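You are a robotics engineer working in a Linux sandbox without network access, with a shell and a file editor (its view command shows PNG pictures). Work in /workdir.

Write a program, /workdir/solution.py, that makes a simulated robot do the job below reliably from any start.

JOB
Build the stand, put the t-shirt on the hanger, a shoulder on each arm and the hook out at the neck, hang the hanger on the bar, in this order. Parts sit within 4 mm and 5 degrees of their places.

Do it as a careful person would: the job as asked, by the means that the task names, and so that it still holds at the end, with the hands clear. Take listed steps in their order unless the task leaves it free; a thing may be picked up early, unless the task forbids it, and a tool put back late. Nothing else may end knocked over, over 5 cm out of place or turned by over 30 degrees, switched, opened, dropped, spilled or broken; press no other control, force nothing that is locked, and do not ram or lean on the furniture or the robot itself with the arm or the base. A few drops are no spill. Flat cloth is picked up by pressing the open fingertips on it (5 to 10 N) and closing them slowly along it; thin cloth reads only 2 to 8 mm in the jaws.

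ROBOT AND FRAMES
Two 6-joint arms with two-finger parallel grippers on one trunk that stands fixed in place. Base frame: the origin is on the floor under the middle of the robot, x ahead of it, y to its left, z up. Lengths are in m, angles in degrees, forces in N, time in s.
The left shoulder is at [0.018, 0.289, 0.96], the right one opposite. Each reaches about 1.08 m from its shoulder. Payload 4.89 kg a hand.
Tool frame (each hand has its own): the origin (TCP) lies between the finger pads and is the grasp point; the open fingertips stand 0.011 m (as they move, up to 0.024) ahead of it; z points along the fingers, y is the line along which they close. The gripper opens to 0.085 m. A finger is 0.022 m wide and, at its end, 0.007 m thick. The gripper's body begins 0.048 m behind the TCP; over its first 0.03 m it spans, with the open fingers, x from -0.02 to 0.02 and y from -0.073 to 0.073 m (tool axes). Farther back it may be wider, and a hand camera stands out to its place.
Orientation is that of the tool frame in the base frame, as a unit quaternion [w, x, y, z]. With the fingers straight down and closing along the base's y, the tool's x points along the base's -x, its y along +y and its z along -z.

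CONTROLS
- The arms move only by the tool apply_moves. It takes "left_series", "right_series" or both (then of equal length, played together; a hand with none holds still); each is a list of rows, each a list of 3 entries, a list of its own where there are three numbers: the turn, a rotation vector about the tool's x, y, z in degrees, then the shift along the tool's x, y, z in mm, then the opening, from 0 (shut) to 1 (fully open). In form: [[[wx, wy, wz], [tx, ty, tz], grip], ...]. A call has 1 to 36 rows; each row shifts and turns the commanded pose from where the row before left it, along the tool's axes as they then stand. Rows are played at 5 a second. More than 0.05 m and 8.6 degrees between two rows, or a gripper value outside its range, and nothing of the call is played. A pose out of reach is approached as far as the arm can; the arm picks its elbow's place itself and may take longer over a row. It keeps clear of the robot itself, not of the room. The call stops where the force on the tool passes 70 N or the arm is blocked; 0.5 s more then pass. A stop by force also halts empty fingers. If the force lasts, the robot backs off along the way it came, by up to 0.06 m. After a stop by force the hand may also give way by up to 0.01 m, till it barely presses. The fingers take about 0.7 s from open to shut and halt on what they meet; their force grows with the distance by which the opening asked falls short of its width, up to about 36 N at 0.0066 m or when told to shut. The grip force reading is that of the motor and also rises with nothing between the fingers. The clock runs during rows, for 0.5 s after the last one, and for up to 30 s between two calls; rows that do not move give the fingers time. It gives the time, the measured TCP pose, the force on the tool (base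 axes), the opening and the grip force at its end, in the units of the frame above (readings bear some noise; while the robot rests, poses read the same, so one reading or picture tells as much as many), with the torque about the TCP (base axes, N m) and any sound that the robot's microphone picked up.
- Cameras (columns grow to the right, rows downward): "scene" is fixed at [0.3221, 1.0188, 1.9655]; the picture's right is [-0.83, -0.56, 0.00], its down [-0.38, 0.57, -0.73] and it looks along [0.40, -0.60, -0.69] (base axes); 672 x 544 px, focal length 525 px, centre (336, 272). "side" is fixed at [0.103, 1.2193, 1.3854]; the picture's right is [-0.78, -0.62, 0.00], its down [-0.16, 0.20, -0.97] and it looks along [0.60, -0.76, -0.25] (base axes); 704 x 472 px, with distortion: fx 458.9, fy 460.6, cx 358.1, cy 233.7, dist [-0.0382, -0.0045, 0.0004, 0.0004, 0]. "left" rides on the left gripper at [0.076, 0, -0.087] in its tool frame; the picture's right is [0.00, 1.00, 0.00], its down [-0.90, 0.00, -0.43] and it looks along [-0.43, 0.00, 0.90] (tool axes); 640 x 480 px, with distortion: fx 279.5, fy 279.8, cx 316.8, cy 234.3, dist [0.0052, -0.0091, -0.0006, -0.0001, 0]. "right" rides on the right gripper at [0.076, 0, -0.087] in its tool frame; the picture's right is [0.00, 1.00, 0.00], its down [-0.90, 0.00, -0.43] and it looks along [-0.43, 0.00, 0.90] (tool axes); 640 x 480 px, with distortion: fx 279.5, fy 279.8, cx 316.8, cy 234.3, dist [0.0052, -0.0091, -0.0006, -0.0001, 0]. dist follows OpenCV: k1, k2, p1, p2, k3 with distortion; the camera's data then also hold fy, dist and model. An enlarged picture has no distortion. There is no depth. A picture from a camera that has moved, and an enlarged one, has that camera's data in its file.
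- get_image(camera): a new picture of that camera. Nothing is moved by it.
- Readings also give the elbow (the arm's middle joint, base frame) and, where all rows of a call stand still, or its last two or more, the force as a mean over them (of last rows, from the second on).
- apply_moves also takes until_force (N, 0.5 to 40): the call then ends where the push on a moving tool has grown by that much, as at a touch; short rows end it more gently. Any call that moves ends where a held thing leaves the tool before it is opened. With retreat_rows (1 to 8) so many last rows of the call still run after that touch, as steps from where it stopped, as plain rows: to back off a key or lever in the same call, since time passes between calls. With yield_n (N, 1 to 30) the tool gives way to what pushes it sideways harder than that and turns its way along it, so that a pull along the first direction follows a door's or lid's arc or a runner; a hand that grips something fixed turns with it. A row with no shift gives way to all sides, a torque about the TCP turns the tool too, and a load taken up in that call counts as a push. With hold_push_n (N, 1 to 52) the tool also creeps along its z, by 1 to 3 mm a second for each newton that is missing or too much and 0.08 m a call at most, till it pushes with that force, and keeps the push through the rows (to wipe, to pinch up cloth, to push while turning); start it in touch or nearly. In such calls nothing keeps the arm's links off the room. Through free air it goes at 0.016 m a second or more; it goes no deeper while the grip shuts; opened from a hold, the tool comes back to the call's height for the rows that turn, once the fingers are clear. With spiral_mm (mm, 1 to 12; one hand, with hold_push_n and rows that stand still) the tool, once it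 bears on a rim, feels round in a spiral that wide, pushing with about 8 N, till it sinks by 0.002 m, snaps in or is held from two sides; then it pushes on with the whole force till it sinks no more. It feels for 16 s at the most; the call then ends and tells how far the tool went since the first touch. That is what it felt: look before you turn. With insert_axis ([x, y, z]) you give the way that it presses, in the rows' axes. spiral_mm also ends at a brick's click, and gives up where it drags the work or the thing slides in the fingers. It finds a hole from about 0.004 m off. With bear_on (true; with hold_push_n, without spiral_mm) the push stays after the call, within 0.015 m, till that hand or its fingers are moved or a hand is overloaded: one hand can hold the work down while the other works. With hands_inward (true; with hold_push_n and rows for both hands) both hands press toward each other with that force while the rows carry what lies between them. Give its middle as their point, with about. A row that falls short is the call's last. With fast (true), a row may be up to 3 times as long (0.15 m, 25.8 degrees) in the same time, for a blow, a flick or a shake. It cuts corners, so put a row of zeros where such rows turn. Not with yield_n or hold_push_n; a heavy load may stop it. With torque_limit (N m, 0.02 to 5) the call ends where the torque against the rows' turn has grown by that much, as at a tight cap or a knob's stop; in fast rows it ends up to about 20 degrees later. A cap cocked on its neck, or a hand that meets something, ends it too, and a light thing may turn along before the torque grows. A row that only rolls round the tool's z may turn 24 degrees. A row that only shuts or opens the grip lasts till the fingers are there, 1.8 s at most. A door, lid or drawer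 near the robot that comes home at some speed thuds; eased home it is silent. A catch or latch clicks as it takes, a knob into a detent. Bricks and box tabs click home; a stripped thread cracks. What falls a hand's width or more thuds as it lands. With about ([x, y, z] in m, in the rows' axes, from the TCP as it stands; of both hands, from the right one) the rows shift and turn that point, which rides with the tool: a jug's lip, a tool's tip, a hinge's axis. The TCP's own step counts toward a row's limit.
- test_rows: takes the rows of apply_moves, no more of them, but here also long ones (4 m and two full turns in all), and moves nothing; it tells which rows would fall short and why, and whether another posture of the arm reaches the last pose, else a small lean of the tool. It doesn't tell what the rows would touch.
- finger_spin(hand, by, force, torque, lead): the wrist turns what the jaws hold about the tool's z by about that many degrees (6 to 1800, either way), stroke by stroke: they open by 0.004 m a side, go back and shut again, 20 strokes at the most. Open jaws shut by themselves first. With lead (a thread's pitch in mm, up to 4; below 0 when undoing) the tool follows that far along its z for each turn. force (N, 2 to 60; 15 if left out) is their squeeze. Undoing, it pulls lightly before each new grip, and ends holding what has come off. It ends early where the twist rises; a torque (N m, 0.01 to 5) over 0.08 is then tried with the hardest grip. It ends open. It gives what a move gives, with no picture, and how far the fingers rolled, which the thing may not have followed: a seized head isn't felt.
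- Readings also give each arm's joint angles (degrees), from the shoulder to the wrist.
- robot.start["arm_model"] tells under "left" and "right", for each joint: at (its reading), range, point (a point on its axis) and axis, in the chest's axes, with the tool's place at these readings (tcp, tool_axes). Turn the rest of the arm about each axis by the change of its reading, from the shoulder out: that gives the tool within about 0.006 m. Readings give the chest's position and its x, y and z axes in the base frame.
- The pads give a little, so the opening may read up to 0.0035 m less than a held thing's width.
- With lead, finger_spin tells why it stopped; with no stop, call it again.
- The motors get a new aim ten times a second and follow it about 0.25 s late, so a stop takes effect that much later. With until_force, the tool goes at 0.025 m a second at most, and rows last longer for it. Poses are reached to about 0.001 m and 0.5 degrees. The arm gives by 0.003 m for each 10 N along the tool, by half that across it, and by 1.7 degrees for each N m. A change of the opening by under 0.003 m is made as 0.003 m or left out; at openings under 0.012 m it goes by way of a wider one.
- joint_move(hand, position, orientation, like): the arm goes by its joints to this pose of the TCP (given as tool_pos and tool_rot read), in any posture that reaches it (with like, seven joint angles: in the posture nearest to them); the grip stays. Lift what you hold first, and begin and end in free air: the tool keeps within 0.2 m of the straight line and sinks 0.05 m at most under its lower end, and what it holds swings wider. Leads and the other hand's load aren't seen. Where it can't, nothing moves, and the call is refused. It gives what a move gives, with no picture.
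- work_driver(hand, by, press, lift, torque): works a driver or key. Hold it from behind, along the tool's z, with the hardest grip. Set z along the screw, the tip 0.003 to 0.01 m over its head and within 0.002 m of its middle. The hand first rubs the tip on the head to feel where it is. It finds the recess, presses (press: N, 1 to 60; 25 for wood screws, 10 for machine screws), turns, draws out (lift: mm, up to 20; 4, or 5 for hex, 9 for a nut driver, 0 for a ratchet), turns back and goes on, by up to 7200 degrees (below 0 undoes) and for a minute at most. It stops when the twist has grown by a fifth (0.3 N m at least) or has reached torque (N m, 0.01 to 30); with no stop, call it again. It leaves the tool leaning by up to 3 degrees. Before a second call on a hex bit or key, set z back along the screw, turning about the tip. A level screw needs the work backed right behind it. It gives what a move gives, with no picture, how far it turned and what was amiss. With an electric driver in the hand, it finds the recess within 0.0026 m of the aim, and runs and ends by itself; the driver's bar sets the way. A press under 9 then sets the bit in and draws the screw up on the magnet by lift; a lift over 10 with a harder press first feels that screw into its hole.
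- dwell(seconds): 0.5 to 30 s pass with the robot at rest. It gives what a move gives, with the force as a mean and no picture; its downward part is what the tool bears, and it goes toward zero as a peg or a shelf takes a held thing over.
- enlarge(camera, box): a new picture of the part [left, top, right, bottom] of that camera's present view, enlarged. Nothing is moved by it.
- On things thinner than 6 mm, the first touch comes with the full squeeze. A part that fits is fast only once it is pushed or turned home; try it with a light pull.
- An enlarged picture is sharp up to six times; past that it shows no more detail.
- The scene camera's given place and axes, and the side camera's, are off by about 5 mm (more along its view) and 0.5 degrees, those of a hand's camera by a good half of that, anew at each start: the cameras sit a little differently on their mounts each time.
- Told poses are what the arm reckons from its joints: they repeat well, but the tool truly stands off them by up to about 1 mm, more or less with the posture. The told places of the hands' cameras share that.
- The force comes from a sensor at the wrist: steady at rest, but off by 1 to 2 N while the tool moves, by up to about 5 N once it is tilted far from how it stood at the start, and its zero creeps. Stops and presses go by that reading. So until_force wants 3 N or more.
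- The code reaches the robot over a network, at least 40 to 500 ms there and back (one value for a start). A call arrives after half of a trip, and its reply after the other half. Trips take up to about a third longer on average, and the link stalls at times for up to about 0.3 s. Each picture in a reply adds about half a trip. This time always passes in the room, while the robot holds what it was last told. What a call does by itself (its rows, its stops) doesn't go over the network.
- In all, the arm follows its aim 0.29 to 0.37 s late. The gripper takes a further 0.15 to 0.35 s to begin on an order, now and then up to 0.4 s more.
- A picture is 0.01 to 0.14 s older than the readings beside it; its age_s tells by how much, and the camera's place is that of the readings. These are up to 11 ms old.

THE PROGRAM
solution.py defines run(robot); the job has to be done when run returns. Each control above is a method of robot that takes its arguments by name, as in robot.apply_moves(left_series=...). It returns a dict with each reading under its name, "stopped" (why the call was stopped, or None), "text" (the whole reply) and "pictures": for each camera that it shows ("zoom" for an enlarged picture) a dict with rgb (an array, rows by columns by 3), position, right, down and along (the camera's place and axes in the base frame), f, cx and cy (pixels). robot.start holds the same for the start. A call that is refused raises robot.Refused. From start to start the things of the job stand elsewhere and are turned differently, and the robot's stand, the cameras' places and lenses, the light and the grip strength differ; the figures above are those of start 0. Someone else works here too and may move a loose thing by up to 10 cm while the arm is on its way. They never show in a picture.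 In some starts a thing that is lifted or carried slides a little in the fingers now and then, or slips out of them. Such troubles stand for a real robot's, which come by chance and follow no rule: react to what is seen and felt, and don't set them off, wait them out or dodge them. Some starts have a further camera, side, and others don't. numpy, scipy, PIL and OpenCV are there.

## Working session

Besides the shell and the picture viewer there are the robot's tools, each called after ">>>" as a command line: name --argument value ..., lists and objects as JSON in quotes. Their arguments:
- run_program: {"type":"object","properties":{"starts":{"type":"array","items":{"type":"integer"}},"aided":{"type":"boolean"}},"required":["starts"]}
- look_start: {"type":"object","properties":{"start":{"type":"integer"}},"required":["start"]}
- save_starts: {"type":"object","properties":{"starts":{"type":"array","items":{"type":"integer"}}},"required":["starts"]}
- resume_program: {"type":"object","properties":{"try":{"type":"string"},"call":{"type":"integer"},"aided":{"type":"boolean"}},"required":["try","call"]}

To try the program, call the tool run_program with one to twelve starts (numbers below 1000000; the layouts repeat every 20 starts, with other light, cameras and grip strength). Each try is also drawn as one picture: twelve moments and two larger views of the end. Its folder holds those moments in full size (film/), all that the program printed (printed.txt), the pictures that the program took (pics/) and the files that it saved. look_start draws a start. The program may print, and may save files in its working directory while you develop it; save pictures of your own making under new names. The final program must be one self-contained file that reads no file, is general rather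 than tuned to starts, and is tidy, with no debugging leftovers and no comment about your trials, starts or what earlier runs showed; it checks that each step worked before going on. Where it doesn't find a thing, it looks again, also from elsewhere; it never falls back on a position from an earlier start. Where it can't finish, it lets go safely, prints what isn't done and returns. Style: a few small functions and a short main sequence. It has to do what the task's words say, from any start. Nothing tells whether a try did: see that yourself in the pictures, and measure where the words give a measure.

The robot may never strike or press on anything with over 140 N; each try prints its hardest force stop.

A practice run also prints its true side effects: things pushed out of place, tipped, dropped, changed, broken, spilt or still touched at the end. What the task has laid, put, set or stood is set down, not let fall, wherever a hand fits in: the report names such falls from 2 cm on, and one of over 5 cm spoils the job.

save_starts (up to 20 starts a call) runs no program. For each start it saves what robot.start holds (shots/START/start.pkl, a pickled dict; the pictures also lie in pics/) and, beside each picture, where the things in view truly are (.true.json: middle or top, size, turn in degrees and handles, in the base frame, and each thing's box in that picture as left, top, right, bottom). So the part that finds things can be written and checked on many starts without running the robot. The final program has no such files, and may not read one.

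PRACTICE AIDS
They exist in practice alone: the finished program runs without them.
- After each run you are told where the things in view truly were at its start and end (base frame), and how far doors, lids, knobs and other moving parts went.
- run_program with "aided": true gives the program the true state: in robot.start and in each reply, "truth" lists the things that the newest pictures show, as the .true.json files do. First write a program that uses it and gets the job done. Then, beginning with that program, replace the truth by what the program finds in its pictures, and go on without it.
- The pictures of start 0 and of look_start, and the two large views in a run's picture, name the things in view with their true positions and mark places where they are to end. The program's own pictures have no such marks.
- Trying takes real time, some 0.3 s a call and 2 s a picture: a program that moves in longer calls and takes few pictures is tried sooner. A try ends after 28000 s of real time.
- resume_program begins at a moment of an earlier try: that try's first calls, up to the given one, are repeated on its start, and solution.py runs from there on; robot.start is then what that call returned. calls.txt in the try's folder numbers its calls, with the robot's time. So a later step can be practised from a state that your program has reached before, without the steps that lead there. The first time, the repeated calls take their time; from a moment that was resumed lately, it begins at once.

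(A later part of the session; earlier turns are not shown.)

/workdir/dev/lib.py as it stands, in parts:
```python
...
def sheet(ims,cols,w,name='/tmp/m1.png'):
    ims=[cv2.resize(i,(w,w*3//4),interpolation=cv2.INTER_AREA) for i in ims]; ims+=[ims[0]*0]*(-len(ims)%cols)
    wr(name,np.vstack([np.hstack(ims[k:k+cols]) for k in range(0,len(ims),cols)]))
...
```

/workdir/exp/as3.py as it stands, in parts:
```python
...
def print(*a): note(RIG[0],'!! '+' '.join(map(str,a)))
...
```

>>> run_program --starts '[312,313,314,315,316,317,318,319,322,325,328,331]'

```text
start 312: the program ran to its end; ended at 1221 s after 559 calls; force stops 0; side effects: none; picture: runs/034_start312/film.png
truly, at the start (base frame, m): rail base middle [0.888, 0.003, 0.751], turned -86.0 degrees; steel tube middle [0.799, -0.341, 0.746], turned -98.0 degrees; steel tube middle [0.787, -0.424, 0.746], turned -98.0 degrees; tube joiner middle [0.667, -0.083, 0.758], turned 2.0 degrees; side hook middle [0.581, 0.193, 0.731], turned 139.0 degrees; post head middle [0.707, 0.103, 0.756], turned -75.0 degrees; steel tube middle [0.793, -0.382, 0.746], turned -98.0 degrees; steel tube middle [0.78, -0.465, 0.746], turned -98.0 degrees; tube joiner middle [0.575, -0.275, 0.758], turned 94.0 degrees; side hook middle [0.624, 0.071, 0.731], turned -159.0 degrees; post head middle [0.625, -0.149, 0.756], turned -9.0 degrees; top bar middle [0.774, -0.507, 0.746], turned -8.0 degrees; end knob middle [0.726, 0.284, 0.732], turned -157.0 degrees; end knob middle [0.705, 0.003, 0.732], turned -31.0 degrees; t-shirt middle [0.679, 0.44, 0.755], its own corners (two of the hem, then the upper outer ends) [[0.646, 0.423, 0.734], [0.612, 0.452, 0.721], [0.657, 0.395, 0.721], [0.592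, 0.507, 0.721]], the middle of its top edge [0.721, 0.455, 0.722], 15% lying open; hanger middle [1.012, 0.449, 0.742], turned -88.0 degrees
truly, at the end (base frame, m): rail base middle [0.888, 0.003, 0.751], turned -86.0 degrees; steel tube middle [0.875, 0.203, 0.899], turned -30.0 degrees; steel tube middle [0.876, 0.204, 1.24], turned -16.0 degrees; tube joiner middle [0.875, 0.203, 1.07], turned 26.0 degrees; side hook middle [0.716, 0.022, 0.731], turned 179.0 degrees; post head middle [0.707, 0.103, 0.756], turned -75.0 degrees; steel tube middle [0.901, -0.196, 0.899], turned -85.0 degrees; steel tube middle [0.901, -0.196, 1.24], turned -86.0 degrees; tube joiner middle [0.901, -0.196, 1.07], turned 92.0 degrees; side hook middle [0.871, 0.228, 1.117], turned 101.0 degrees; post head middle [0.625, -0.149, 0.756], turned -9.0 degrees; top bar middle [0.774, -0.51, 0.746], turned -8.0 degrees; end knob middle [0.726, 0.284, 0.732], turned -157.0 degrees; end knob middle [0.705, 0.003, 0.732], turned -31.0 degrees; t-shirt middle [0.679, 0.44, 0.755], its own corners (two of the hem, then the upper outer ends) [[0.646, 0.423, 0.734], [0.612, 0.452, 0.721], [0.657, 0.395, 0.721], [0.592, 0.507, 0.721]], the middle of its top edge [0.721, 0.455, 0.722], 15% lying open; hanger middle [1.012, 0.449, 0.742], turned -88.0 degrees

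start 313: the program ran to its end; ended at 1907 s after 885 calls; force stops 0; side effects: cr knob1 on the floor; picture: runs/034_start313/film.png
truly, at the start (base frame, m): rail base middle [0.927, -0.067, 0.751], turned -91.0 degrees; steel tube middle [0.936, -0.385, 0.746], turned -106.0 degrees; steel tube middle [0.913, -0.466, 0.746], turned -106.0 degrees; tube joiner middle [0.685, -0.362, 0.758], turned -106.0 degrees; side hook middle [0.693, 0.154, 0.731], turned 17.0 degrees; post head middle [0.763, 0.026, 0.756], turned 8.0 degrees; steel tube middle [0.925, -0.425, 0.746], turned -106.0 degrees; steel tube middle [0.902, -0.506, 0.746], turned -106.0 degrees; tube joiner middle [0.672, -0.178, 0.758], turned -143.0 degrees; side hook middle [0.675, -0.056, 0.731], turned -11.0 degrees; post head middle [0.659, -0.288, 0.756], turned 102.0 degrees; top bar middle [0.89, -0.546, 0.746], turned -16.0 degrees; end knob middle [0.594, -0.068, 0.732], turned 83.0 degrees; end knob middle [0.696, -0.113, 0.732], turned 77.0 degrees; t-shirt middle [0.729, 0.39, 0.755], its own corners (two of the hem, then the upper outer ends) [[0.696, 0.373, 0.734], [0.662, 0.402, 0.721], [0.707, 0.345, 0.721], [0.642, 0.457, 0.721]], the middle of its top edge [0.771, 0.405, 0.722], 15% lying open; hanger middle [0.999, 0.378, 0.742], turned -78.0 degrees
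truly, at the end (base frame, m): rail base middle [0.927, -0.067, 0.751], turned -91.0 degrees; steel tube middle [0.929, 0.133, 0.899], turned -49.0 degrees; steel tube middle [0.922, 0.134, 1.24], turned -49.0 degrees; tube joiner middle [0.921, -0.267, 1.07], turned -102.0 degrees; side hook middle [0.919, -0.292, 1.118], turned -91.0 degrees; post head middle [0.91, -0.267, 1.409], turned -22.0 degrees; steel tube middle [0.922, -0.267, 0.9], turned -51.0 degrees; steel tube middle [0.915, -0.267, 1.24], turned -92.0 degrees; tube joiner middle [0.928, 0.134, 1.07], turned -116.0 degrees; side hook middle [0.929, 0.159, 1.118], turned 85.0 degrees; post head middle [0.916, 0.134, 1.409], turned 141.0 degrees; top bar middle [0.912, -0.067, 1.424], turned 89.0 degrees; end knob middle [0.672, -0.589, 0.012], turned 51.0 degrees; end knob middle [0.915, 0.134, 1.448], turned 166.0 degrees; t-shirt middle [0.729, 0.39, 0.755], its own corners (two of the hem, then the upper outer ends) [[0.696, 0.373, 0.734], [0.662, 0.402, 0.721], [0.707, 0.345, 0.721], [0.642, 0.457, 0.721]], the middle of its top edge [0.771, 0.405, 0.722], 15% lying open; hanger middle [0.999, 0.378, 0.742], turned -78.0 degrees

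start 314: the program ran to its end; ended at 1384 s after 550 calls; force stops 0; side effects: none; picture: runs/034_start314/film.png
truly, at the start (base frame, m): rail base middle [0.897, 0.083, 0.751], turned -93.0 degrees; steel tube middle [0.862, -0.228, 0.746], turned -97.0 degrees; steel tube middle [0.852, -0.311, 0.746], turned -97.0 degrees; tube joiner middle [0.713, -0.129, 0.758], turned -115.0 degrees; side hook middle [0.645, 0.336, 0.731], turned 156.0 degrees; post head middle [0.65, -0.045, 0.756], turned 82.0 degrees; steel tube middle [0.857, -0.27, 0.746], turned -97.0 degrees; steel tube middle [0.847, -0.353, 0.746], turned -97.0 degrees; tube joiner middle [0.672, 0.272, 0.758], turned 73.0 degrees; side hook middle [0.648, 0.171, 0.731], turned -119.0 degrees; post head middle [0.631, 0.1, 0.756], turned -7.0 degrees; top bar middle [0.842, -0.395, 0.746], turned -7.0 degrees; end knob middle [0.673, 0.008, 0.732], turned 117.0 degrees; end knob middle [0.57, 0.166, 0.732], turned -84.0 degrees; t-shirt middle [0.679, 0.54, 0.755], its own corners (two of the hem, then the upper outer ends) [[0.646, 0.523, 0.734], [0.612, 0.552, 0.721], [0.657, 0.495, 0.721], [0.592, 0.607, 0.721]], the middle of its top edge [0.721, 0.555, 0.722], 15% lying open; hanger middle [0.969, 0.581, 0.742], turned -83.0 degrees
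truly, at the end (base frame, m): rail base middle [0.897, 0.083, 0.751], turned -93.0 degrees; steel tube middle [0.907, 0.282, 0.899], turned 90.0 degrees; steel tube middle [0.909, 0.282, 1.24], turned -12.0 degrees; tube joiner middle [0.888, -0.117, 1.07], turned 87.0 degrees; side hook middle [0.886, -0.143, 1.117], turned -94.0 degrees; post head middle [0.91, 0.282, 1.409], turned 111.0 degrees; steel tube middle [0.888, -0.117, 0.899], turned -82.0 degrees; steel tube middle [0.889, -0.118, 1.24], turned -83.0 degrees; tube joiner middle [0.908, 0.282, 1.07], turned 75.0 degrees; side hook middle [0.909, 0.307, 1.117], turned 88.0 degrees; post head middle [0.889, -0.118, 1.409], turned -28.0 degrees; top bar middle [0.9, 0.082, 1.424], turned 87.0 degrees; end knob middle [0.89, -0.118, 1.448], turned -163.0 degrees; end knob middle [0.91, 0.282, 1.448], turned 177.0 degrees; t-shirt middle [0.901, 0.063, 1.067], its own corners (two of the hem, then the upper outer ends) [[0.75, 0.006, 0.778], [1.047, 0.124, 0.785], [1.121, 0.167, 1.159], [0.678, -0.018, 1.147]], the middle of its top edge [0.897, 0.069, 1.315], 11% lying open; hanger middle [0.898, 0.063, 1.339], turned -159.0 degrees

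start 315: the program ran to its end; ended at 1829 s after 859 calls; force stops 0; side effects: cr head1 on the floor; picture: runs/034_start315/film.png
truly, at the start (base frame, m): rail base middle [0.926, -0.033, 0.751], turned -89.0 degrees; steel tube middle [0.833, -0.377, 0.746], turned -109.0 degrees; steel tube middle [0.806, -0.457, 0.746], turned -109.0 degrees; tube joiner middle [0.626, -0.34, 0.758], turned 73.0 degrees; side hook middle [0.746, 0.07, 0.731], turned 81.0 degrees; post head middle [0.623, -0.11, 0.756], turned -22.0 degrees; steel tube middle [0.819, -0.417, 0.746], turned -109.0 degrees; steel tube middle [0.792, -0.496, 0.746], turned -109.0 degrees; tube joiner middle [0.597, 0.053, 0.758], turned -141.0 degrees; side hook middle [0.656, -0.019, 0.731], turned 55.0 degrees; post head middle [0.644, 0.219, 0.756], turned 25.0 degrees; top bar middle [0.778, -0.536, 0.746], turned -19.0 degrees; end knob middle [0.734, -0.114, 0.732], turned -14.0 degrees; end knob middle [0.585, 0.153, 0.732], turned -40.0 degrees; t-shirt middle [0.679, 0.39, 0.755], its own corners (two of the hem, then the upper outer ends) [[0.646, 0.373, 0.734], [0.612, 0.402, 0.721], [0.657, 0.345, 0.721], [0.592, 0.457, 0.721]], the middle of its top edge [0.721, 0.405, 0.722], 15% lying open; hanger middle [0.936, 0.423, 0.742], turned -82.0 degrees
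truly, at the end (base frame, m): rail base middle [0.926, -0.033, 0.751], turned -89.0 degrees; steel tube middle [0.921, 0.167, 0.899], turned -30.0 degrees; steel tube middle [0.922, 0.168, 1.24], turned -18.0 degrees; tube joiner middle [0.931, -0.234, 1.07], turned 78.0 degrees; side hook middle [0.932, -0.259, 1.117], turned -87.0 degrees; post head middle [0.102, -0.288, 0.013], turned 105.0 degrees; steel tube middle [0.931, -0.233, 0.899], turned -90.0 degrees; steel tube middle [0.931, -0.234, 1.24], turned -90.0 degrees; tube joiner middle [0.921, 0.167, 1.07], turned -124.0 degrees; side hook middle [0.922, 0.193, 1.117], turned 90.0 degrees; post head middle [0.923, 0.169, 1.409], turned 33.0 degrees; top bar middle [0.777, -0.535, 0.746], turned -20.0 degrees; end knob middle [0.734, -0.114, 0.732], turned -14.0 degrees; end knob middle [0.585, 0.153, 0.732], turned -40.0 degrees; t-shirt middle [0.679, 0.39, 0.755], its own corners (two of the hem, then the upper outer ends) [[0.646, 0.373, 0.734], [0.612, 0.402, 0.721], [0.657, 0.345, 0.721], [0.592, 0.457, 0.721]], the middle of its top edge [0.721, 0.405, 0.722], 15% lying open; hanger middle [0.936, 0.423, 0.742], turned -82.0 degrees

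start 316: the program ran to its end; ended at 1080 s after 463 calls; force stops 0; side effects: none; picture: runs/034_start316/film.png
truly, at the start (base frame, m): rail base middle [0.915, 0.01, 0.751], turned -88.0 degrees; steel tube middle [0.781, -0.299, 0.746], turned -99.0 degrees; steel tube middle [0.768, -0.382, 0.746], turned -99.0 degrees; tube joiner middle [0.606, -0.146, 0.758], turned -57.0 degrees; side hook middle [0.582, 0.128, 0.731], turned -69.0 degrees; post head middle [0.633, 0.003, 0.756], turned -35.0 degrees; steel tube middle [0.774, -0.34, 0.746], turned -99.0 degrees; steel tube middle [0.761, -0.423, 0.746], turned -99.0 degrees; tube joiner middle [0.713, -0.148, 0.758], turned -42.0 degrees; side hook middle [0.704, 0.043, 0.731], turned 68.0 degrees; post head middle [0.673, -0.062, 0.756], turned -80.0 degrees; top bar middle [0.755, -0.465, 0.746], turned -9.0 degrees; end knob middle [0.742, 0.278, 0.732], turned 118.0 degrees; end knob middle [0.713, 0.193, 0.732], turned -64.0 degrees; t-shirt middle [0.679, 0.44, 0.755], its own corners (two of the hem, then the upper outer ends) [[0.646, 0.423, 0.734], [0.612, 0.452, 0.721], [0.657, 0.395, 0.721], [0.592, 0.507, 0.721]], the middle of its top edge [0.721, 0.455, 0.722], 15% lying open; hanger middle [0.967, 0.482, 0.742], turned -101.0 degrees
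truly, at the end (base frame, m): rail base middle [0.915, 0.01, 0.751], turned -88.0 degrees; steel tube middle [0.909, 0.21, 0.899], turned 83.0 degrees; steel tube middle [0.909, 0.21, 1.24], turned -16.0 degrees; tube joiner middle [0.909, 0.21, 1.07], turned -27.0 degrees; side hook middle [0.924, -0.215, 1.117], turned -89.0 degrees; post head middle [0.924, -0.191, 1.409], turned -54.0 degrees; steel tube middle [0.922, -0.19, 0.899], turned -87.0 degrees; steel tube middle [0.924, -0.19, 1.24], turned -87.0 degrees; tube joiner middle [0.922, -0.19, 1.07], turned -52.0 degrees; side hook middle [0.909, 0.235, 1.117], turned 90.0 degrees; post head middle [0.909, 0.21, 1.409], turned -50.0 degrees; top bar middle [0.916, 0.01, 1.424], turned 92.0 degrees; end knob middle [0.909, 0.21, 1.448], turned 168.0 degrees; end knob middle [0.924, -0.191, 1.448], turned -168.0 degrees; t-shirt middle [0.916, 0.008, 1.067], its own corners (two of the hem, then the upper outer ends) [[0.767, -0.047, 0.779], [1.056, 0.068, 0.785], [1.127, 0.11, 1.156], [0.691, -0.041, 1.148]], the middle of its top edge [0.914, 0.014, 1.314], 11% lying open; hanger middle [0.918, 0.01, 1.339], turned -161.0 degrees

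start 317: the program ran to its end; ended at 1293 s after 534 calls; force stops 0; side effects: none; picture: runs/034_start317/film.png
truly, at the start (base frame, m): rail base middle [0.91, -0.022, 0.751], turned -91.0 degrees; steel tube middle [0.869, -0.35, 0.746], turned -109.0 degrees; steel tube middle [0.842, -0.43, 0.746], turned -109.0 degrees; tube joiner middle [0.586, -0.051, 0.758], turned -75.0 degrees; side hook middle [0.616, 0.185, 0.731], turned 61.0 degrees; post head middle [0.68, -0.215, 0.756], turned -137.0 degrees; steel tube middle [0.856, -0.39, 0.746], turned -109.0 degrees; steel tube middle [0.828, -0.469, 0.746], turned -109.0 degrees; tube joiner middle [0.627, -0.282, 0.758], turned -169.0 degrees; side hook middle [0.641, 0.008, 0.731], turned -88.0 degrees; post head middle [0.593, 0.0, 0.756], turned 57.0 degrees; top bar middle [0.815, -0.509, 0.746], turned -19.0 degrees; end knob middle [0.696, 0.287, 0.732], turned -158.0 degrees; end knob middle [0.689, -0.068, 0.732], turned -129.0 degrees; t-shirt middle [0.679, 0.44, 0.755], its own corners (two of the hem, then the upper outer ends) [[0.646, 0.423, 0.734], [0.612, 0.452, 0.721], [0.657, 0.395, 0.721], [0.592, 0.507, 0.721]], the middle of its top edge [0.721, 0.455, 0.722], 15% lying open; hanger middle [0.956, 0.479, 0.742], turned -75.0 degrees
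truly, at the end (base frame, m): rail base middle [0.91, -0.022, 0.751], turned -91.0 degrees; steel tube middle [0.915, 0.178, 0.899], turned -32.0 degrees; steel tube middle [0.914, 0.178, 1.24], turned -19.0 degrees; tube joiner middle [0.915, 0.178, 1.07], turned -66.0 degrees; side hook middle [0.905, -0.247, 1.117], turned -92.0 degrees; post head middle [0.914, 0.178, 1.409], turned -98.0 degrees; steel tube middle [0.906, -0.222, 0.899], turned -86.0 degrees; steel tube middle [0.905, -0.222, 1.24], turned -85.0 degrees; tube joiner middle [0.906, -0.222, 1.07], turned -164.0 degrees; side hook middle [0.916, 0.203, 1.117], turned 86.0 degrees; post head middle [0.905, -0.222, 1.409], turned 39.0 degrees; top bar middle [0.91, -0.022, 1.424], turned 89.0 degrees; end knob middle [0.914, 0.178, 1.448], turned 163.0 degrees; end knob middle [0.905, -0.222, 1.448], turned -174.0 degrees; t-shirt middle [0.91, -0.021, 1.068], its own corners (two of the hem, then the upper outer ends) [[0.749, -0.067, 0.787], [1.06, 0.017, 0.779], [1.12, 0.071, 1.148], [0.701, -0.036, 1.156]], the middle of its top edge [0.916, -0.014, 1.315], 11% lying open; hanger middle [0.912, -0.02, 1.339], turned -168.0 degrees

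start 318: the program ran to its end; ended at 1109 s after 465 calls; force stops 0; side effects: none; picture: runs/034_start318/film.png
truly, at the start (base frame, m): rail base middle [0.916, -0.052, 0.751], turned -87.0 degrees; steel tube middle [0.789, -0.367, 0.746], turned -96.0 degrees; steel tube middle [0.78, -0.45, 0.746], turned -96.0 degrees; tube joiner middle [0.712, -0.055, 0.758], turned -129.0 degrees; side hook middle [0.759, 0.232, 0.731], turned 14.0 degrees; post head middle [0.613, 0.11, 0.756], turned -83.0 degrees; steel tube middle [0.785, -0.409, 0.746], turned -96.0 degrees; steel tube middle [0.776, -0.492, 0.746], turned -96.0 degrees; tube joiner middle [0.631, -0.099, 0.758], turned 137.0 degrees; side hook middle [0.673, 0.032, 0.731], turned 139.0 degrees; post head middle [0.584, 0.174, 0.756], turned -172.0 degrees; top bar middle [0.771, -0.534, 0.746], turned -6.0 degrees; end knob middle [0.577, 0.289, 0.732], turned -178.0 degrees; end knob middle [0.637, -0.158, 0.732], turned -29.0 degrees; t-shirt middle [0.679, 0.39, 0.755], its own corners (two of the hem, then the upper outer ends) [[0.646, 0.373, 0.734], [0.612, 0.402, 0.721], [0.657, 0.345, 0.721], [0.592, 0.457, 0.721]], the middle of its top edge [0.721, 0.405, 0.722], 15% lying open; hanger middle [0.956, 0.388, 0.742], turned -81.0 degrees
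truly, at the end (base frame, m): rail base middle [0.916, -0.052, 0.751], turned -87.0 degrees; steel tube middle [0.906, 0.147, 0.899], turned -32.0 degrees; steel tube middle [0.908, 0.148, 1.24], turned -21.0 degrees; tube joiner middle [0.906, 0.148, 1.07], turned -113.0 degrees; side hook middle [0.93, -0.277, 1.118], turned -86.0 degrees; post head middle [0.909, 0.148, 1.409], turned -77.0 degrees; steel tube middle [0.927, -0.252, 0.899], turned -91.0 degrees; steel tube middle [0.929, -0.252, 1.24], turned -90.0 degrees; tube joiner middle [0.927, -0.252, 1.07], turned 123.0 degrees; side hook middle [0.905, 0.173, 1.117], turned 95.0 degrees; post head middle [0.93, -0.252, 1.409], turned 153.0 degrees; top bar middle [0.92, -0.053, 1.424], turned 93.0 degrees; end knob middle [0.91, 0.148, 1.448], turned 161.0 degrees; end knob middle [0.931, -0.252, 1.448], turned -170.0 degrees; t-shirt middle [0.919, -0.052, 1.067], its own corners (two of the hem, then the upper outer ends) [[0.762, -0.075, 0.776], [1.072, -0.015, 0.786], [1.142, 0.018, 1.16], [0.697, -0.094, 1.144]], the middle of its top edge [0.915, -0.046, 1.314], 10% lying open; hanger middle [0.919, -0.051, 1.339], turned -170.0 degrees

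start 319: the program ran to its end; ended at 1343 s after 559 calls; force stops 0; side effects: none; picture: runs/034_start319/film.png
truly, at the start (base frame, m): rail base middle [0.939, -0.061, 0.751], turned -91.0 degrees; steel tube middle [0.951, -0.386, 0.746], turned -107.0 degrees; steel tube middle [0.926, -0.466, 0.746], turned -107.0 degrees; tube joiner middle [0.661, -0.293, 0.758], turned -12.0 degrees; side hook middle [0.733, 0.158, 0.731], turned -161.0 degrees; post head middle [0.722, -0.18, 0.756], turned -165.0 degrees; steel tube middle [0.939, -0.426, 0.746], turned -107.0 degrees; steel tube middle [0.914, -0.506, 0.746], turned -107.0 degrees; tube joiner middle [0.736, -0.322, 0.758], turned -112.0 degrees; side hook middle [0.725, 0.093, 0.731], turned -163.0 degrees; post head middle [0.744, -0.087, 0.756], turned -109.0 degrees; top bar middle [0.901, -0.546, 0.746], turned -17.0 degrees; end knob middle [0.614, 0.078, 0.732], turned 86.0 degrees; end knob middle [0.741, -0.034, 0.732], turned 30.0 degrees; t-shirt middle [0.729, 0.39, 0.755], its own corners (two of the hem, then the upper outer ends) [[0.696, 0.373, 0.734], [0.662, 0.402, 0.721], [0.707, 0.345, 0.721], [0.642, 0.457, 0.721]], the middle of its top edge [0.771, 0.405, 0.722], 15% lying open; hanger middle [0.985, 0.389, 0.742], turned -86.0 degrees
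truly, at the end (base frame, m): rail base middle [0.939, -0.061, 0.751], turned -91.0 degrees; steel tube middle [0.943, 0.139, 0.899], turned -48.0 degrees; steel tube middle [0.944, 0.14, 1.24], turned -50.0 degrees; tube joiner middle [0.943, 0.14, 1.07], turned 18.0 degrees; side hook middle [0.933, -0.286, 1.117], turned -91.0 degrees; post head middle [0.945, 0.14, 1.409], turned -140.0 degrees; steel tube middle [0.934, -0.261, 0.899], turned 150.0 degrees; steel tube middle [0.934, -0.261, 1.24], turned -93.0 degrees; tube joiner middle [0.933, -0.261, 1.07], turned -110.0 degrees; side hook middle [0.944, 0.165, 1.117], turned 90.0 degrees; post head middle [0.934, -0.26, 1.409], turned -134.0 degrees; top bar middle [0.939, -0.06, 1.424], turned 88.0 degrees; end knob middle [0.934, -0.26, 1.448], turned 29.0 degrees; end knob middle [0.945, 0.14, 1.448], turned 170.0 degrees; t-shirt middle [0.938, -0.06, 1.067], its own corners (two of the hem, then the upper outer ends) [[0.778, -0.079, 0.776], [1.095, -0.042, 0.786], [1.171, -0.011, 1.159], [0.717, -0.07, 1.143]], the middle of its top edge [0.935, -0.054, 1.314], 10% lying open; hanger middle [0.939, -0.059, 1.339], turned -174.0 degrees

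start 322: the program ran to its end; ended at 447 s after 227 calls; force stops 0; side effects: none; picture: runs/034_start322/film.png
truly, at the start (base frame, m): rail base middle [0.882, -0.073, 0.751], turned -90.0 degrees; steel tube middle [0.805, -0.381, 0.746], turned -87.0 degrees; steel tube middle [0.809, -0.465, 0.746], turned -87.0 degrees; tube joiner middle [0.645, 0.21, 0.758], turned -97.0 degrees; side hook middle [0.748, 0.222, 0.731], turned 15.0 degrees; post head middle [0.697, -0.27, 0.756], turned 82.0 degrees; steel tube middle [0.807, -0.423, 0.746], turned -87.0 degrees; steel tube middle [0.811, -0.507, 0.746], turned -87.0 degrees; tube joiner middle [0.678, -0.11, 0.758], turned -131.0 degrees; side hook middle [0.686, -0.001, 0.731], turned -130.0 degrees; post head middle [0.703, -0.16, 0.756], turned 147.0 degrees; top bar middle [0.814, -0.548, 0.746], turned 3.0 degrees; end knob middle [0.597, 0.116, 0.732], turned -60.0 degrees; end knob middle [0.824, 0.264, 0.732], turned 96.0 degrees; t-shirt middle [0.729, 0.39, 0.755], its own corners (two of the hem, then the upper outer ends) [[0.696, 0.373, 0.734], [0.662, 0.402, 0.721], [0.707, 0.345, 0.721], [0.642, 0.457, 0.721]], the middle of its top edge [0.771, 0.405, 0.722], 15% lying open; hanger middle [1.046, 0.401, 0.742], turned -88.0 degrees
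truly, at the end (base frame, m): rail base middle [0.882, -0.073, 0.751], turned -90.0 degrees; steel tube middle [0.88, 0.126, 0.899], turned -33.0 degrees; steel tube middle [0.824, -0.454, 0.746], turned -94.0 degrees; tube joiner middle [0.88, 0.127, 1.07], turned -96.0 degrees; side hook middle [0.748, 0.222, 0.731], turned 15.0 degrees; post head middle [0.697, -0.27, 0.756], turned 82.0 degrees; steel tube middle [0.884, -0.273, 0.899], turned -91.0 degrees; steel tube middle [0.822, -0.496, 0.746], turned -94.0 degrees; tube joiner middle [0.767, -0.289, 0.743], turned -76.0 degrees; side hook middle [0.686, -0.001, 0.731], turned -130.0 degrees; post head middle [0.703, -0.16, 0.756], turned 147.0 degrees; top bar middle [0.824, -0.539, 0.746], turned -5.0 degrees; end knob middle [0.597, 0.116, 0.732], turned -60.0 degrees; end knob middle [0.824, 0.264, 0.732], turned 96.0 degrees; t-shirt middle [0.729, 0.39, 0.755], its own corners (two of the hem, then the upper outer ends) [[0.696, 0.373, 0.734], [0.662, 0.402, 0.721], [0.707, 0.345, 0.721], [0.642, 0.457, 0.721]], the middle of its top edge [0.771, 0.405, 0.722], 15% lying open; hanger middle [1.046, 0.401, 0.742], turned -88.0 degrees

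start 325: the program ran to its end; ended at 1237 s after 542 calls; force stops 0; side effects: none; picture: runs/034_start325/film.png
truly, at the start (base frame, m): rail base middle [0.908, -0.017, 0.751], turned -83.0 degrees; steel tube middle [0.872, -0.32, 0.746], turned -98.0 degrees; steel tube middle [0.861, -0.403, 0.746], turned -98.0 degrees; tube joiner middle [0.694, 0.034, 0.758], turned 9.0 degrees; side hook middle [0.615, 0.236, 0.731], turned -180.0 degrees; post head middle [0.614, -0.2, 0.756], turned 49.0 degrees; steel tube middle [0.867, -0.361, 0.746], turned -98.0 degrees; steel tube middle [0.856, -0.444, 0.746], turned -98.0 degrees; tube joiner middle [0.613, -0.261, 0.758], turned -115.0 degrees; side hook middle [0.623, 0.055, 0.731], turned -76.0 degrees; post head middle [0.714, -0.09, 0.756], turned 58.0 degrees; top bar middle [0.85, -0.486, 0.746], turned -8.0 degrees; end knob middle [0.699, -0.149, 0.732], turned -68.0 degrees; end knob middle [0.773, 0.318, 0.732], turned 126.0 degrees; t-shirt middle [0.679, 0.44, 0.755], its own corners (two of the hem, then the upper outer ends) [[0.646, 0.423, 0.734], [0.612, 0.452, 0.721], [0.657, 0.395, 0.721], [0.592, 0.507, 0.721]], the middle of its top edge [0.721, 0.455, 0.722], 15% lying open; hanger middle [0.959, 0.437, 0.742], turned -82.0 degrees
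truly, at the end (base frame, m): rail base middle [0.908, -0.017, 0.751], turned -83.0 degrees; steel tube middle [0.885, 0.182, 0.899], turned -15.0 degrees; steel tube middle [0.886, 0.182, 1.24], turned -17.0 degrees; tube joiner middle [0.885, 0.182, 1.07], turned 24.0 degrees; side hook middle [0.935, -0.24, 1.117], turned -81.0 degrees; post head middle [0.886, 0.182, 1.409], turned 83.0 degrees; steel tube middle [0.931, -0.215, 0.899], turned -89.0 degrees; steel tube middle [0.932, -0.215, 1.24], turned -88.0 degrees; tube joiner middle [0.931, -0.215, 1.07], turned -120.0 degrees; side hook middle [0.882, 0.207, 1.117], turned 97.0 degrees; post head middle [0.931, -0.215, 1.409], turned 37.0 degrees; top bar middle [0.909, -0.017, 1.424], turned 96.0 degrees; end knob middle [0.931, -0.215, 1.448], turned -168.0 degrees; end knob middle [0.886, 0.182, 1.448], turned 166.0 degrees; t-shirt middle [0.909, -0.013, 1.069], its own corners (two of the hem, then the upper outer ends) [[0.788, -0.095, 0.794], [1.033, 0.032, 0.779], [1.13, 0.066, 1.135], [0.673, -0.104, 1.176]], the middle of its top edge [0.919, 0.001, 1.309], 12% lying open; hanger middle [0.908, -0.013, 1.339], turned -162.0 degrees

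start 328: the program ran to its end; ended at 1350 s after 511 calls; force stops 0; side effects: none; picture: runs/034_start328/film.png
truly, at the start (base frame, m): rail base middle [0.899, -0.039, 0.751], turned -92.0 degrees; steel tube middle [0.849, -0.319, 0.746], turned -97.0 degrees; steel tube middle [0.839, -0.402, 0.746], turned -97.0 degrees; tube joiner middle [0.58, -0.116, 0.758], turned -146.0 degrees; side hook middle [0.777, 0.262, 0.731], turned 169.0 degrees; post head middle [0.672, -0.109, 0.756], turned -125.0 degrees; steel tube middle [0.844, -0.361, 0.746], turned -97.0 degrees; steel tube middle [0.834, -0.444, 0.746], turned -97.0 degrees; tube joiner middle [0.592, -0.259, 0.758], turned 116.0 degrees; side hook middle [0.665, 0.106, 0.731], turned -63.0 degrees; post head middle [0.643, -0.234, 0.756], turned -7.0 degrees; top bar middle [0.829, -0.486, 0.746], turned -7.0 degrees; end knob middle [0.785, 0.353, 0.732], turned 167.0 degrees; end knob middle [0.674, 0.238, 0.732], turned -50.0 degrees; t-shirt middle [0.679, 0.44, 0.755], its own corners (two of the hem, then the upper outer ends) [[0.646, 0.423, 0.734], [0.612, 0.452, 0.721], [0.657, 0.395, 0.721], [0.592, 0.507, 0.721]], the middle of its top edge [0.721, 0.455, 0.722], 15% lying open; hanger middle [0.974, 0.439, 0.742], turned -93.0 degrees
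truly, at the end (base frame, m): rail base middle [0.899, -0.039, 0.751], turned -92.0 degrees; steel tube middle [0.905, 0.16, 0.899], turned -32.0 degrees; steel tube middle [0.905, 0.161, 1.24], turned -17.0 degrees; tube joiner middle [0.905, 0.161, 1.07], turned -118.0 degrees; side hook middle [0.893, -0.264, 1.117], turned -92.0 degrees; post head middle [0.894, -0.239, 1.409], turned -143.0 degrees; steel tube middle [0.894, -0.239, 0.899], turned -87.0 degrees; steel tube middle [0.894, -0.239, 1.24], turned -86.0 degrees; tube joiner middle [0.894, -0.239, 1.07], turned 112.0 degrees; side hook middle [0.907, 0.186, 1.117], turned 85.0 degrees; post head middle [0.905, 0.161, 1.409], turned 29.0 degrees; top bar middle [0.9, -0.039, 1.424], turned 88.0 degrees; end knob middle [0.905, 0.161, 1.448], turned 163.0 degrees; end knob middle [0.894, -0.239, 1.448], turned -166.0 degrees; t-shirt middle [0.898, -0.039, 1.068], its own corners (two of the hem, then the upper outer ends) [[0.749, -0.058, 0.772], [1.05, -0.025, 0.792], [1.138, 0.008, 1.175], [0.69, -0.054, 1.13]], the middle of its top edge [0.887, -0.034, 1.315], 12% lying open; hanger middle [0.901, -0.038, 1.339], turned -174.0 degrees

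start 331: the program ran to its end; ended at 1112 s after 444 calls; force stops 0; side effects: cr hanger on the floor; cr top on the floor; cr hanger was dropped, not set down; picture: runs/034_start331/film.png
truly, at the start (base frame, m): rail base middle [0.901, -0.022, 0.751], turned -84.0 degrees; steel tube middle [0.722, -0.319, 0.746], turned -95.0 degrees; steel tube middle [0.714, -0.403, 0.746], turned -95.0 degrees; tube joiner middle [0.579, -0.046, 0.758], turned 108.0 degrees; side hook middle [0.661, 0.289, 0.731], turned -171.0 degrees; post head middle [0.693, 0.211, 0.756], turned 38.0 degrees; steel tube middle [0.718, -0.361, 0.746], turned -95.0 degrees; steel tube middle [0.71, -0.445, 0.746], turned -95.0 degrees; tube joiner middle [0.602, -0.229, 0.758], turned 92.0 degrees; side hook middle [0.688, 0.061, 0.731], turned 152.0 degrees; post head middle [0.602, 0.065, 0.756], turned 39.0 degrees; top bar middle [0.706, -0.486, 0.746], turned -5.0 degrees; end knob middle [0.708, -0.043, 0.732], turned -41.0 degrees; end knob middle [0.599, -0.147, 0.732], turned -152.0 degrees; t-shirt middle [0.679, 0.44, 0.755], its own corners (two of the hem, then the upper outer ends) [[0.646, 0.423, 0.734], [0.612, 0.452, 0.721], [0.657, 0.395, 0.721], [0.592, 0.507, 0.721]], the middle of its top edge [0.721, 0.455, 0.722], 15% lying open; hanger middle [0.92, 0.479, 0.742], turned -98.0 degrees
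truly, at the end (base frame, m): rail base middle [0.901, -0.022, 0.751], turned -84.0 degrees; steel tube middle [0.878, 0.176, 0.899], turned 84.0 degrees; steel tube middle [0.879, 0.177, 1.24], turned -19.0 degrees; tube joiner middle [0.879, 0.177, 1.07], turned 134.0 degrees; side hook middle [0.925, -0.246, 1.117], turned -84.0 degrees; post head middle [0.923, -0.221, 1.409], turned -2.0 degrees; steel tube middle [0.923, -0.221, 0.899], turned -89.0 degrees; steel tube middle [0.923, -0.221, 1.24], turned -89.0 degrees; tube joiner middle [0.923, -0.221, 1.07], turned 71.0 degrees; side hook middle [0.876, 0.202, 1.117], turned 97.0 degrees; post head middle [0.879, 0.177, 1.409], turned 51.0 degrees; top bar middle [0.901, -0.022, 1.424], turned 96.0 degrees; end knob middle [0.879, 0.177, 1.448], turned 164.0 degrees; end knob middle [0.923, -0.221, 1.448], turned 170.0 degrees; t-shirt middle [0.411, -0.137, 0.022], its own corners (two of the hem, then the upper outer ends) [[0.712, -0.066, 0.005], [0.509, -0.251, 0.006], [0.17, -0.049, 0.101], [0.515, -0.227, 0.005]], the middle of its top edge [0.248, -0.206, 0.002], 36% lying open; hanger middle [0.269, -0.192, 0.029], turned -31.0 degrees
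```

```bash
cd /workdir; for d in runs/034_*; do echo "== ${d: -3}"; grep -E '!!|stop' $d/log.txt | grep -v "snap" | sed -E 's/^\[[0-9:]* t=([0-9]*)[.0-9]*\]/\1/' | cut -c1-170 | head -14; done
```

```text
== 312
482    stop stopped in row 15 (left hand): the held thing left the tool; the commanded pose is now the measured one ['heard: thud'] 
482 !! the left hand did not get there: stopped in row 15 (left hand): the held thing left the tool; the commanded pose is now the measured one; trying again 
628 !! no hook is to be had; trying again 
767 !! no hook is to be had; trying again 
900 !! no hook is to be had; trying again 
1054 !! no hook is to be had; trying again 
1207 !! no hook is to be had; not done: build the stand, put the shirt on the hanger, hang the hanger on the bar, set the loaded stand true 
== 313
384    stop stopped in row 6 (right hand): the held thing left the tool; the commanded pose is now the measured one [] 
384 !! the right hand did not get there: stopped in row 6 (right hand): the held thing left the tool; the commanded pose is now the measured one; trying again 
388    stop None ['heard: thud, thud, thud, thud'] 
1010 !! no knob is to be had; trying again 
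1197 !! no knob is to be had; trying again 
1374 !! no knob is to be had; trying again 
1553 !! no knob is to be had; trying again 
1723 !! no knob is to be had; trying again 
1895 !! no knob is to be had; not done: build the stand, put the shirt on the hanger, hang the hanger on the bar, set the loaded stand true 
== 314
65 !! the right arm has no free way; trying again 
83 !! the right arm has no free way; trying again 
270    stop stopped in row 6 (right hand): the held thing left the tool; the commanded pose is now the measured one ['heard: thud'] 
270 !! the right hand did not get there: stopped in row 6 (right hand): the held thing left the tool; the commanded pose is now the measured one; trying again 
331 !! the left hand did not get there: None; trying again 
1384 !! the job is done 
== 315
520    stop stopped in row 5 (right hand): the held thing left the tool; the commanded pose is now the measured one ['heard: thud'] 
520 !! the right hand did not get there: stopped in row 5 (right hand): the held thing left the tool; the commanded pose is now the measured one; trying again 
524    stop None ['heard: thud, thud'] 
782 !! no head is to be had; trying again 
982 !! no head is to be had; trying again 
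1191 !! no head is to be had; trying again 
1396 !! no head is to be had; trying again 
1608 !! no head is to be had; trying again 
1816 !! no head is to be had; not done: build the stand, put the shirt on the hanger, hang the hanger on the bar, set the loaded stand true 
== 316
1079 !! the job is done 
== 317
1293 !! the job is done 
== 318
1108 !! the job is done 
== 319
687 !! the part does not go in; trying again 
816    stop stopped in row 5 (left hand): the held thing left the tool; the commanded pose is now the measured one [] home z 1.4164 F [ 1.1 -0.5  0.8]
816 !! the knob slipped; trying again 
1343 !! the job is done 
== 322
199    stop stopped in row 9 (right hand): the held thing left the tool; the commanded pose is now the measured one ['heard: thud'] 
199 !! the right hand did not get there: stopped in row 9 (right hand): the held thing left the tool; the commanded pose is now the measured one; trying again 
261 !! the right hand missed the joiner; trying again 
299 !! the right hand missed the joiner; trying again 
337 !! something is in the way to the joiner; trying again 
401 !! the right hand missed the joiner; trying again 
437 !! the right hand missed the joiner; not done: build the stand, put the shirt on the hanger, hang the hanger on the bar, set the loaded stand true 
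== 325
767 !! the part does not go in; trying again 
809 !! the part does not go in; trying again 
1236 !! the job is done 
== 328
1349 !! the job is done 
== 331
1091 !! the shirt does not sit on both arms of the hanger; not done: put the shirt on the hanger, hang the hanger on the bar, set the loaded stand true 
1101    stop None ['heard: thud'] 
```

```bash
cd /workdir && for n in 312 313 314 315 319 322; do echo "== $n"; grep -B3 -A4 -m1 'held thing left' runs/034_start$n/log.txt | sed -E 's/^\[[0-9:]* t=([0-9.]*)\]/\1/' | cut -c1-130; done; echo; grep -l 'held thing left' runs/*/log.txt | tr '\n' ' '
```

```text
== 312
440.3   pecks -10.1 
462.1 == left hook unseen home z 1.1081 F [ 2.9  0.9 -0.6]
478.4 pick left hook 0.94 err unseen gap 0.0268 
482.2    stop stopped in row 15 (left hand): the held thing left the tool; the commanded pose is now the measured one ['heard: thu
482.2 travel left to [0.66 0.01 1.14] [ 20.34  20.22  72.54 109.64  78.87 147.24] at [ 18.2  25.7  79.3 108.8  86.5  79.1]: 'clock
482.2 !! the left hand did not get there: stopped in row 15 (left hand): the held thing left the tool; the commanded pose is now t
506.3   not at its place: hook unseen found 0 
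531.8   not at its place: hook unseen found 0 
== 313
361.7   pecks -10.5 
369.1 == right tube unseen home z 1.0740 F [0.4 4.4 0.3]
382.7 pick right hook 0.88 err unseen gap 0.027 
384.7    stop stopped in row 6 (right hand): the held thing left the tool; the commanded pose is now the measured one [] 
384.7 travel right to [ 0.66 -0.    1.14] [ 20.49  20.44  72.05 109.26  79.02 -32.79] at [ 22.3  25.9  82.9 124.9  87.6  -5.9]: 'c
384.7 !! the right hand did not get there: stopped in row 6 (right hand): the held thing left the tool; the commanded pose is now 
388.3    stop None ['heard: thud, thud, thud, thud'] 
423.1 pick right hook 0.91 err unseen gap 0.0274 
== 314
244.7   pecks -9.8 
252.2 == left joiner unseen home z 1.0320 F [1.8 0.2 1.1]
268.6 pick right joiner 0.83 err unseen gap 0.0247 #44:89
270.4    stop stopped in row 6 (right hand): the held thing left the tool; the commanded pose is now the measured one ['heard: thu
270.4 travel right to [ 0.82 -0.14  1.16] [  8.18  24.27  75.05 138.73  82.37  -9.42] at [  8.5  26.9  85.4 151.6  81.7  -9.9]: 'c
270.4 !! the right hand did not get there: stopped in row 6 (right hand): the held thing left the tool; the commanded pose is now 
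314.3 pick right joiner 0.95 err unseen gap 0.0231 
330.4 travel left to [ 0.6  -0.09  1.02] [  48.87   63.19   69.47  244.94  150.19 -104.43] at [  34.     0.2   91.5  238.2  152.3 
== 315
483.8   pecks -10.6 
504.7 == right hook unseen home z 1.1091 F [ 0.3 -2.   1.4]
519.0 pick right head 0.84 err unseen gap 0.0249 
520.6    stop stopped in row 5 (right hand): the held thing left the tool; the commanded pose is now the measured one ['heard: thu
520.6 travel right to [ 0.66 -0.    1.15] [ 23.47  23.34  64.66 102.32  87.11 -11.06] at [ 20.3  24.3  82.9 121.8  87.2 -11.4]: 'c
520.6 !! the right hand did not get there: stopped in row 5 (right hand): the held thing left the tool; the commanded pose is now 
524.2    stop None ['heard: thud, thud'] 
558.0 pick right head 0.82 err unseen gap 0.0249 
== 319
779.0   mouth [2.7,-1.3,-1.2] end [15.0,0.3,-5.5] 0.8deg #111:74 60 75 63 83 77 93 84
786.0   pecks -9.9 
789.0   pecks -5.5 dT [-0.02 -0.06 -0.09] 
816.6    stop stopped in row 5 (left hand): the held thing left the tool; the commanded pose is now the measured one [] home z 1.4
816.6 pick left knob 0.93 err unseen gap 0.0 
816.6 !! the knob slipped; trying again 
856.0 pick left knob 0.93 err unseen gap 0.0244 
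867.3   mouth [2.9,1.2,0.3] end [1.3,-0.8,-2.1] 0.7deg #119:72 58 69 66 90 76 92 80
== 322
183.6   not at its place: joiner unseen found 0 #28:51
185.1   not at its place: joiner unseen found 0 #29:49
196.7 pick right joiner 0.84 err unseen gap 0.0232 #30:90
199.2    stop stopped in row 9 (right hand): the held thing left the tool; the commanded pose is now the measured one ['heard: thu
199.2 travel right to [ 0.81 -0.29  1.16] [ -2.62  18.19  83.45 140.91  81.87  -9.51] at [ -2.6  17.8  84.  141.4  82.1  -9.2]: 'c
199.2 !! the right hand did not get there: stopped in row 9 (right hand): the held thing left the tool; the commanded pose is now 
223.2   not at its place: joiner unseen found 1 
261.2 pick right joiner 0.67 err unseen gap 0.02 #31:73

runs/018_start26/log.txt runs/018_start41/log.txt runs/018_start54/log.txt runs/022_start16/log.txt runs/024_start24/log.txt runs/024_start26/log.txt runs/025_start24/log.txt runs/026_start16/log.txt runs/028_start101/log.txt runs/028_start112/log.txt runs/028_start113/log.txt runs/028_start114/log.txt runs/029_start200/log.txt runs/029_start207/log.txt runs/029_start209/log.txt runs/029_start215/log.txt runs/030_start301/log.txt runs/034_start312/log.txt runs/034_start313/log.txt runs/034_start314/log.txt runs/034_start315/log.txt runs/034_start319/log.txt runs/034_start322/log.txt 
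```

```bash
cd /workdir && python3 dev/shirtlog.py '034_*' 2>&1 | cut -c1-900
```

```text
312 23:19 
313 23:32 
314 00:06 sl H21 n-85 P16 mh2.9,-3.8 10/10:20 11/11:2 T 2/2:1 3/3:3 1/1:0 L o34 o20 o12 r-3.0 r-21.0 r-14.7 r0.6 !! the job is done
315 23:32 
316 23:59 sl H2 n-80 P17 mh5.7,0. 10/10:20 11/11:4 T 2/2:1 3/3:2 1/1:1 L o26 o20 o8 r0.8 r1.8 !! the job is done
317 00:06 sl H23 n-44 n-50 P16 mh1.2,-0.5 10/10:21 11/11:4 T 2/2:2 3/3:3 1/1:1 L o46 o20 o14 r2.6 r29.9 r25.2 r1.4 !! the job is done
318 23:56 sl H19 n-89 P16 mh5.4,0.3 10/10:20 11/11:4 T 2/2:0 3/3:3 1/1:1 L o38 o8 r-1.3 r1.1 r1.8 !! the job is done
319 00:04 sl H2 n? n-59 P16 mh4.8,-5.6 10/10:20 11/11:3 T 2/2:1 3/3:1 1/1:1 L o30 o22 o6 r-0.3 r0.6 !! the job is done
322 23:05 
325 00:00 sl H19 n-71 P16 mh2.9,-1.5 10/10:19 11/11:3 T 2/2:1 3/3:4 1/1:2 L o14 r3.1 r18.0 r-26.0 r2.6 !! the job is done
328 00:03 sl H19 n-91 P16 mh4.5,-3.7 10/10:19 11/11:3 T 2/2:1 3/3:2 1/1:1 L o30 o-4 r2.1 r6.0 r7.5 r0.5 !! the job is done
331 00:05 sl H29 n? n-49 P21 mh5.9,3.4 10/10:20 11/11:2 T 2/2:1 3/3:5 1/1:1 L o30 !! the shirt does not sit on both arms of the hanger; not done: put th stop None ['heard: thud']
```

```bash
cd /workdir && for n in 018_start26 018_start41 018_start54 022_start16 024_start24 024_start26 025_start24 026_start16 030_start301; do echo "== $n"; grep -B2 -A5 -m1 'held thing left' runs/$n/log.txt | sed -E 's/^\[[0-9:]* t=([0-9.]*)\]/\1/; s/stopped in row.*measured one//' | cut -c1-110; done
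```

```text
== 018_start26
chest axes: [[1.0, 0.0, 0.0], [0.0, 1.0, 0.0], [0.0, 0.0, 1.0]]
heard: thud

374.3    origin [ 1.0238 -0.2622  0.969 ] truth {'name': 'tube joiner', 'centre': [0.931, 0.134, 1.07], 'size'
387.8 sit 45: clock: 387.8
left_tool_pos: [0.5007, 0.501, 1.1189]
left_tool_rot: [0.175, 0.002, 0.984, -0.002]
left_force: [-0.1, -1.4, -1.0]
== 018_start41
572.0 post head right pick 10 0.3175281509237827
578.8 picked 5 None gap 0.0
580.2 lifted  gap 0.0
580.2 handover ease 0.9508650477060041
585.9 truth at handover {'name': 'post head', 'centre': [0.565, -0.016, 0.732], 'size': [0.025, 0.025, 0.072],
593.3 taken None gap 0.0239 F [ 2.9 -6.5  0.8] [-6.4  4.3  1.2]
600.7 seat 0.9907585061390654 0
606.5 over [ 0.886 -0.46   1.04 ] off [-0.0017  0.0011  0.    ] expected [ 0.8847 -0.4584  1.0815] truth {'nam
== 018_start54
heard: thud
hardest press of base, trunk or arm so far: 42 N

311.9    origin [0.9109 0.2866 1.0279] truth {'name': 'tube joiner', 'centre': [0.89, 0.358, 0.732], 'size': [
315.9 released {'name': 'tube joiner', 'centre': [0.89, 0.358, 0.732], 'size': [0.025, 0.025, 0.076], 'yaw': -
319.8 tube joiner right pick 20 0.9866018296669702
327.0 picked 3 None gap 0.0249
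328.8 lifted None gap 0.0249
== 022_start16
209.9 r 0.550 gaps 0.0019 0.0084 F [ -3.  -24.1  -9.7] [ 4.2 25.2 10.7] Tq [1.2, 0.55, -0.86] neck [0.558, -0.
211.5 r 0.580 gaps 0.0016 0.0084 F [ -4.5 -33.6 -11.7] [ 5.6 35.2 12.7] Tq [1.26, 0.52, -1.15] neck [0.557, -0
213.1 !! 
== 024_start24
547.4 == left hook [3,-2,2] y96 t5 home z 1.1073 F [3.6 0.3 0.9]
610.2 pick left hook 0.90 err [-2,1,-0] y-19 t2 gap 0.0269 
612.5    stop  ['heard: thud'] 
612.5 travel left to [0.6556 0.0061 1.1419] [ 20.2918  20.2345  72.4101 109.2359  78.6449 -33.348 ] at [  7.7 
612.5 !! the left hand did not get there: ; trying again 
656.3 pick left hook 0.91 err [-1,-1,-0] y21 t2 gap 0.0269 
684.4   mouth [0.3,-1.5,-1.5] end [0.0,0.1,0.4] 2.6deg #37:0.52 #38:0.67 #39:0.51 #40:0.66
695.4   pecks -10.2 
== 024_start26
669.2 == left hook [253,-102,389] y-161 t2 
688.9 pick left hook 0.68 err [2,1,-0] y-161 t2 gap 0.0266 
691.9    stop  ['heard: thud'] 
691.9 travel left to [0.6561 0.006  1.1406] [ 20.2905  20.2844  72.558  109.5058  78.6623 -32.9299] at [ 13.2 
691.9 !! the left hand did not get there: ; trying again 
862.6 !! no hook is to be had; trying again 
1045.7 !! no hook is to be had; trying again 
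1225.6 !! no hook is to be had; trying again 
== 025_start24
491.8   hook yaw 91.1 want 90.6 [-1,-0,-0] y92 t6 home z 1.1078 F [4.1 0.  1.6] 67
495.6 == left hook [1,-2,2] y92 t6 
511.1    stop  [] 
511.1 pick left hook 0.90 err [-2,1,-0] y-19 t2 gap 0.0 
511.1 !! the hook slipped; trying again 
546.1 pick left hook 0.85 err [-3,-0,3] y29 t173 gap 0.0271 
578.9   mouth [0.1,-1.4,-1.5] end [2.2,-3.3,-2.1] 2.3deg #62:64 80 68 82 66 78 70 85
592.0   pecks -10.4 
== 026_start16
21.9    stop None ['heard: thud'] 
31.3    stop None ['heard: thud, thud'] 
39.1    stop  ['heard: thud'] 
52.3    stop None ['heard: thud, thud'] 
60.4    stop  ['heard: thud, thud, thud, thud'] 
62.3    stop None ['heard: thud'] 
74.6    stop None ['heard: thud, thud'] 
84.5    stop None ['heard: thud'] 
== 030_start301
383.6 == right tube [1,1,0] y-99 t180 home z 1.0739 F [ 1.7  1.3 -0.4]
398.9 pick right hook 0.79 err [-2,1,-0] y-164 t2 gap 0.0267 
403.0    stop  ['heard: thud'] 
403.0 travel right to [ 0.66 -0.01  1.14] [ 20.35  20.18  72.41 109.25  78.87 146.87] at [ 20.6  23.8  72.6 10
403.0 !! the right hand did not get there: ; trying again 
441.4 pick left hook 0.69 err [1,2,4] y44 t90 gap 0.0081 
452.0   mouth [-0.1,1.6,-1.3] end [1.4,-0.1,-0.2] 2.4deg #55:62 58 63 68 80 72 80 81
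463.0   pecks -10.7 
```

```bash
cd /workdir && ls runs/034_start312/miss*.png | head -4; ls runs/034_start322/miss*.png; ls runs/034_start331/*.png; cat > /tmp/v.py <<'EOF'
exec(open('/workdir/dev/lib.py').read())
fs=sorted(glob.glob('/workdir/runs/034_start312/miss5*.png'))[:3]+sorted(glob.glob('/workdir/runs/034_start322/miss*.png'))[:9]
print([f[-12:] for f in fs])
sheet([cv2.imread(f)[...,::-1] for f in fs],4,400)
EOF
python3 /tmp/v.py
```

```text
runs/034_start312/miss1026.png
runs/034_start312/miss1054.png
runs/034_start312/miss1085.png
runs/034_start312/miss1135.png
runs/034_start322/miss184.png
runs/034_start322/miss185.png
runs/034_start322/miss223.png
runs/034_start322/miss364.png
runs/034_start331/0929_build_stand_scene.png
runs/034_start331/0929_true_up_scene.png
runs/034_start331/0934_heap0.png
runs/034_start331/0934_heap1.png
runs/034_start331/0961_neck.png
runs/034_start331/0962_neck.png
runs/034_start331/0964_neck.png
runs/034_start331/0971_neck.png
runs/034_start331/0973_neck.png
runs/034_start331/0975_neck.png
runs/034_start331/0982_pinch_collar_right.png
runs/034_start331/0994_lay_down_right.png
runs/034_start331/1043_stretch_right.png
runs/034_start331/1043_thread_far.png
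runs/034_start331/1056_lift_shirt_far.png
runs/034_start331/1077_z.png
runs/034_start331/1091_z.png
runs/034_start331/film.png
runs/034_start331/miss204.png
['/miss506.png', '/miss532.png', '/miss580.png', '/miss184.png', '/miss185.png', '/miss223.png', '/miss364.png']
```

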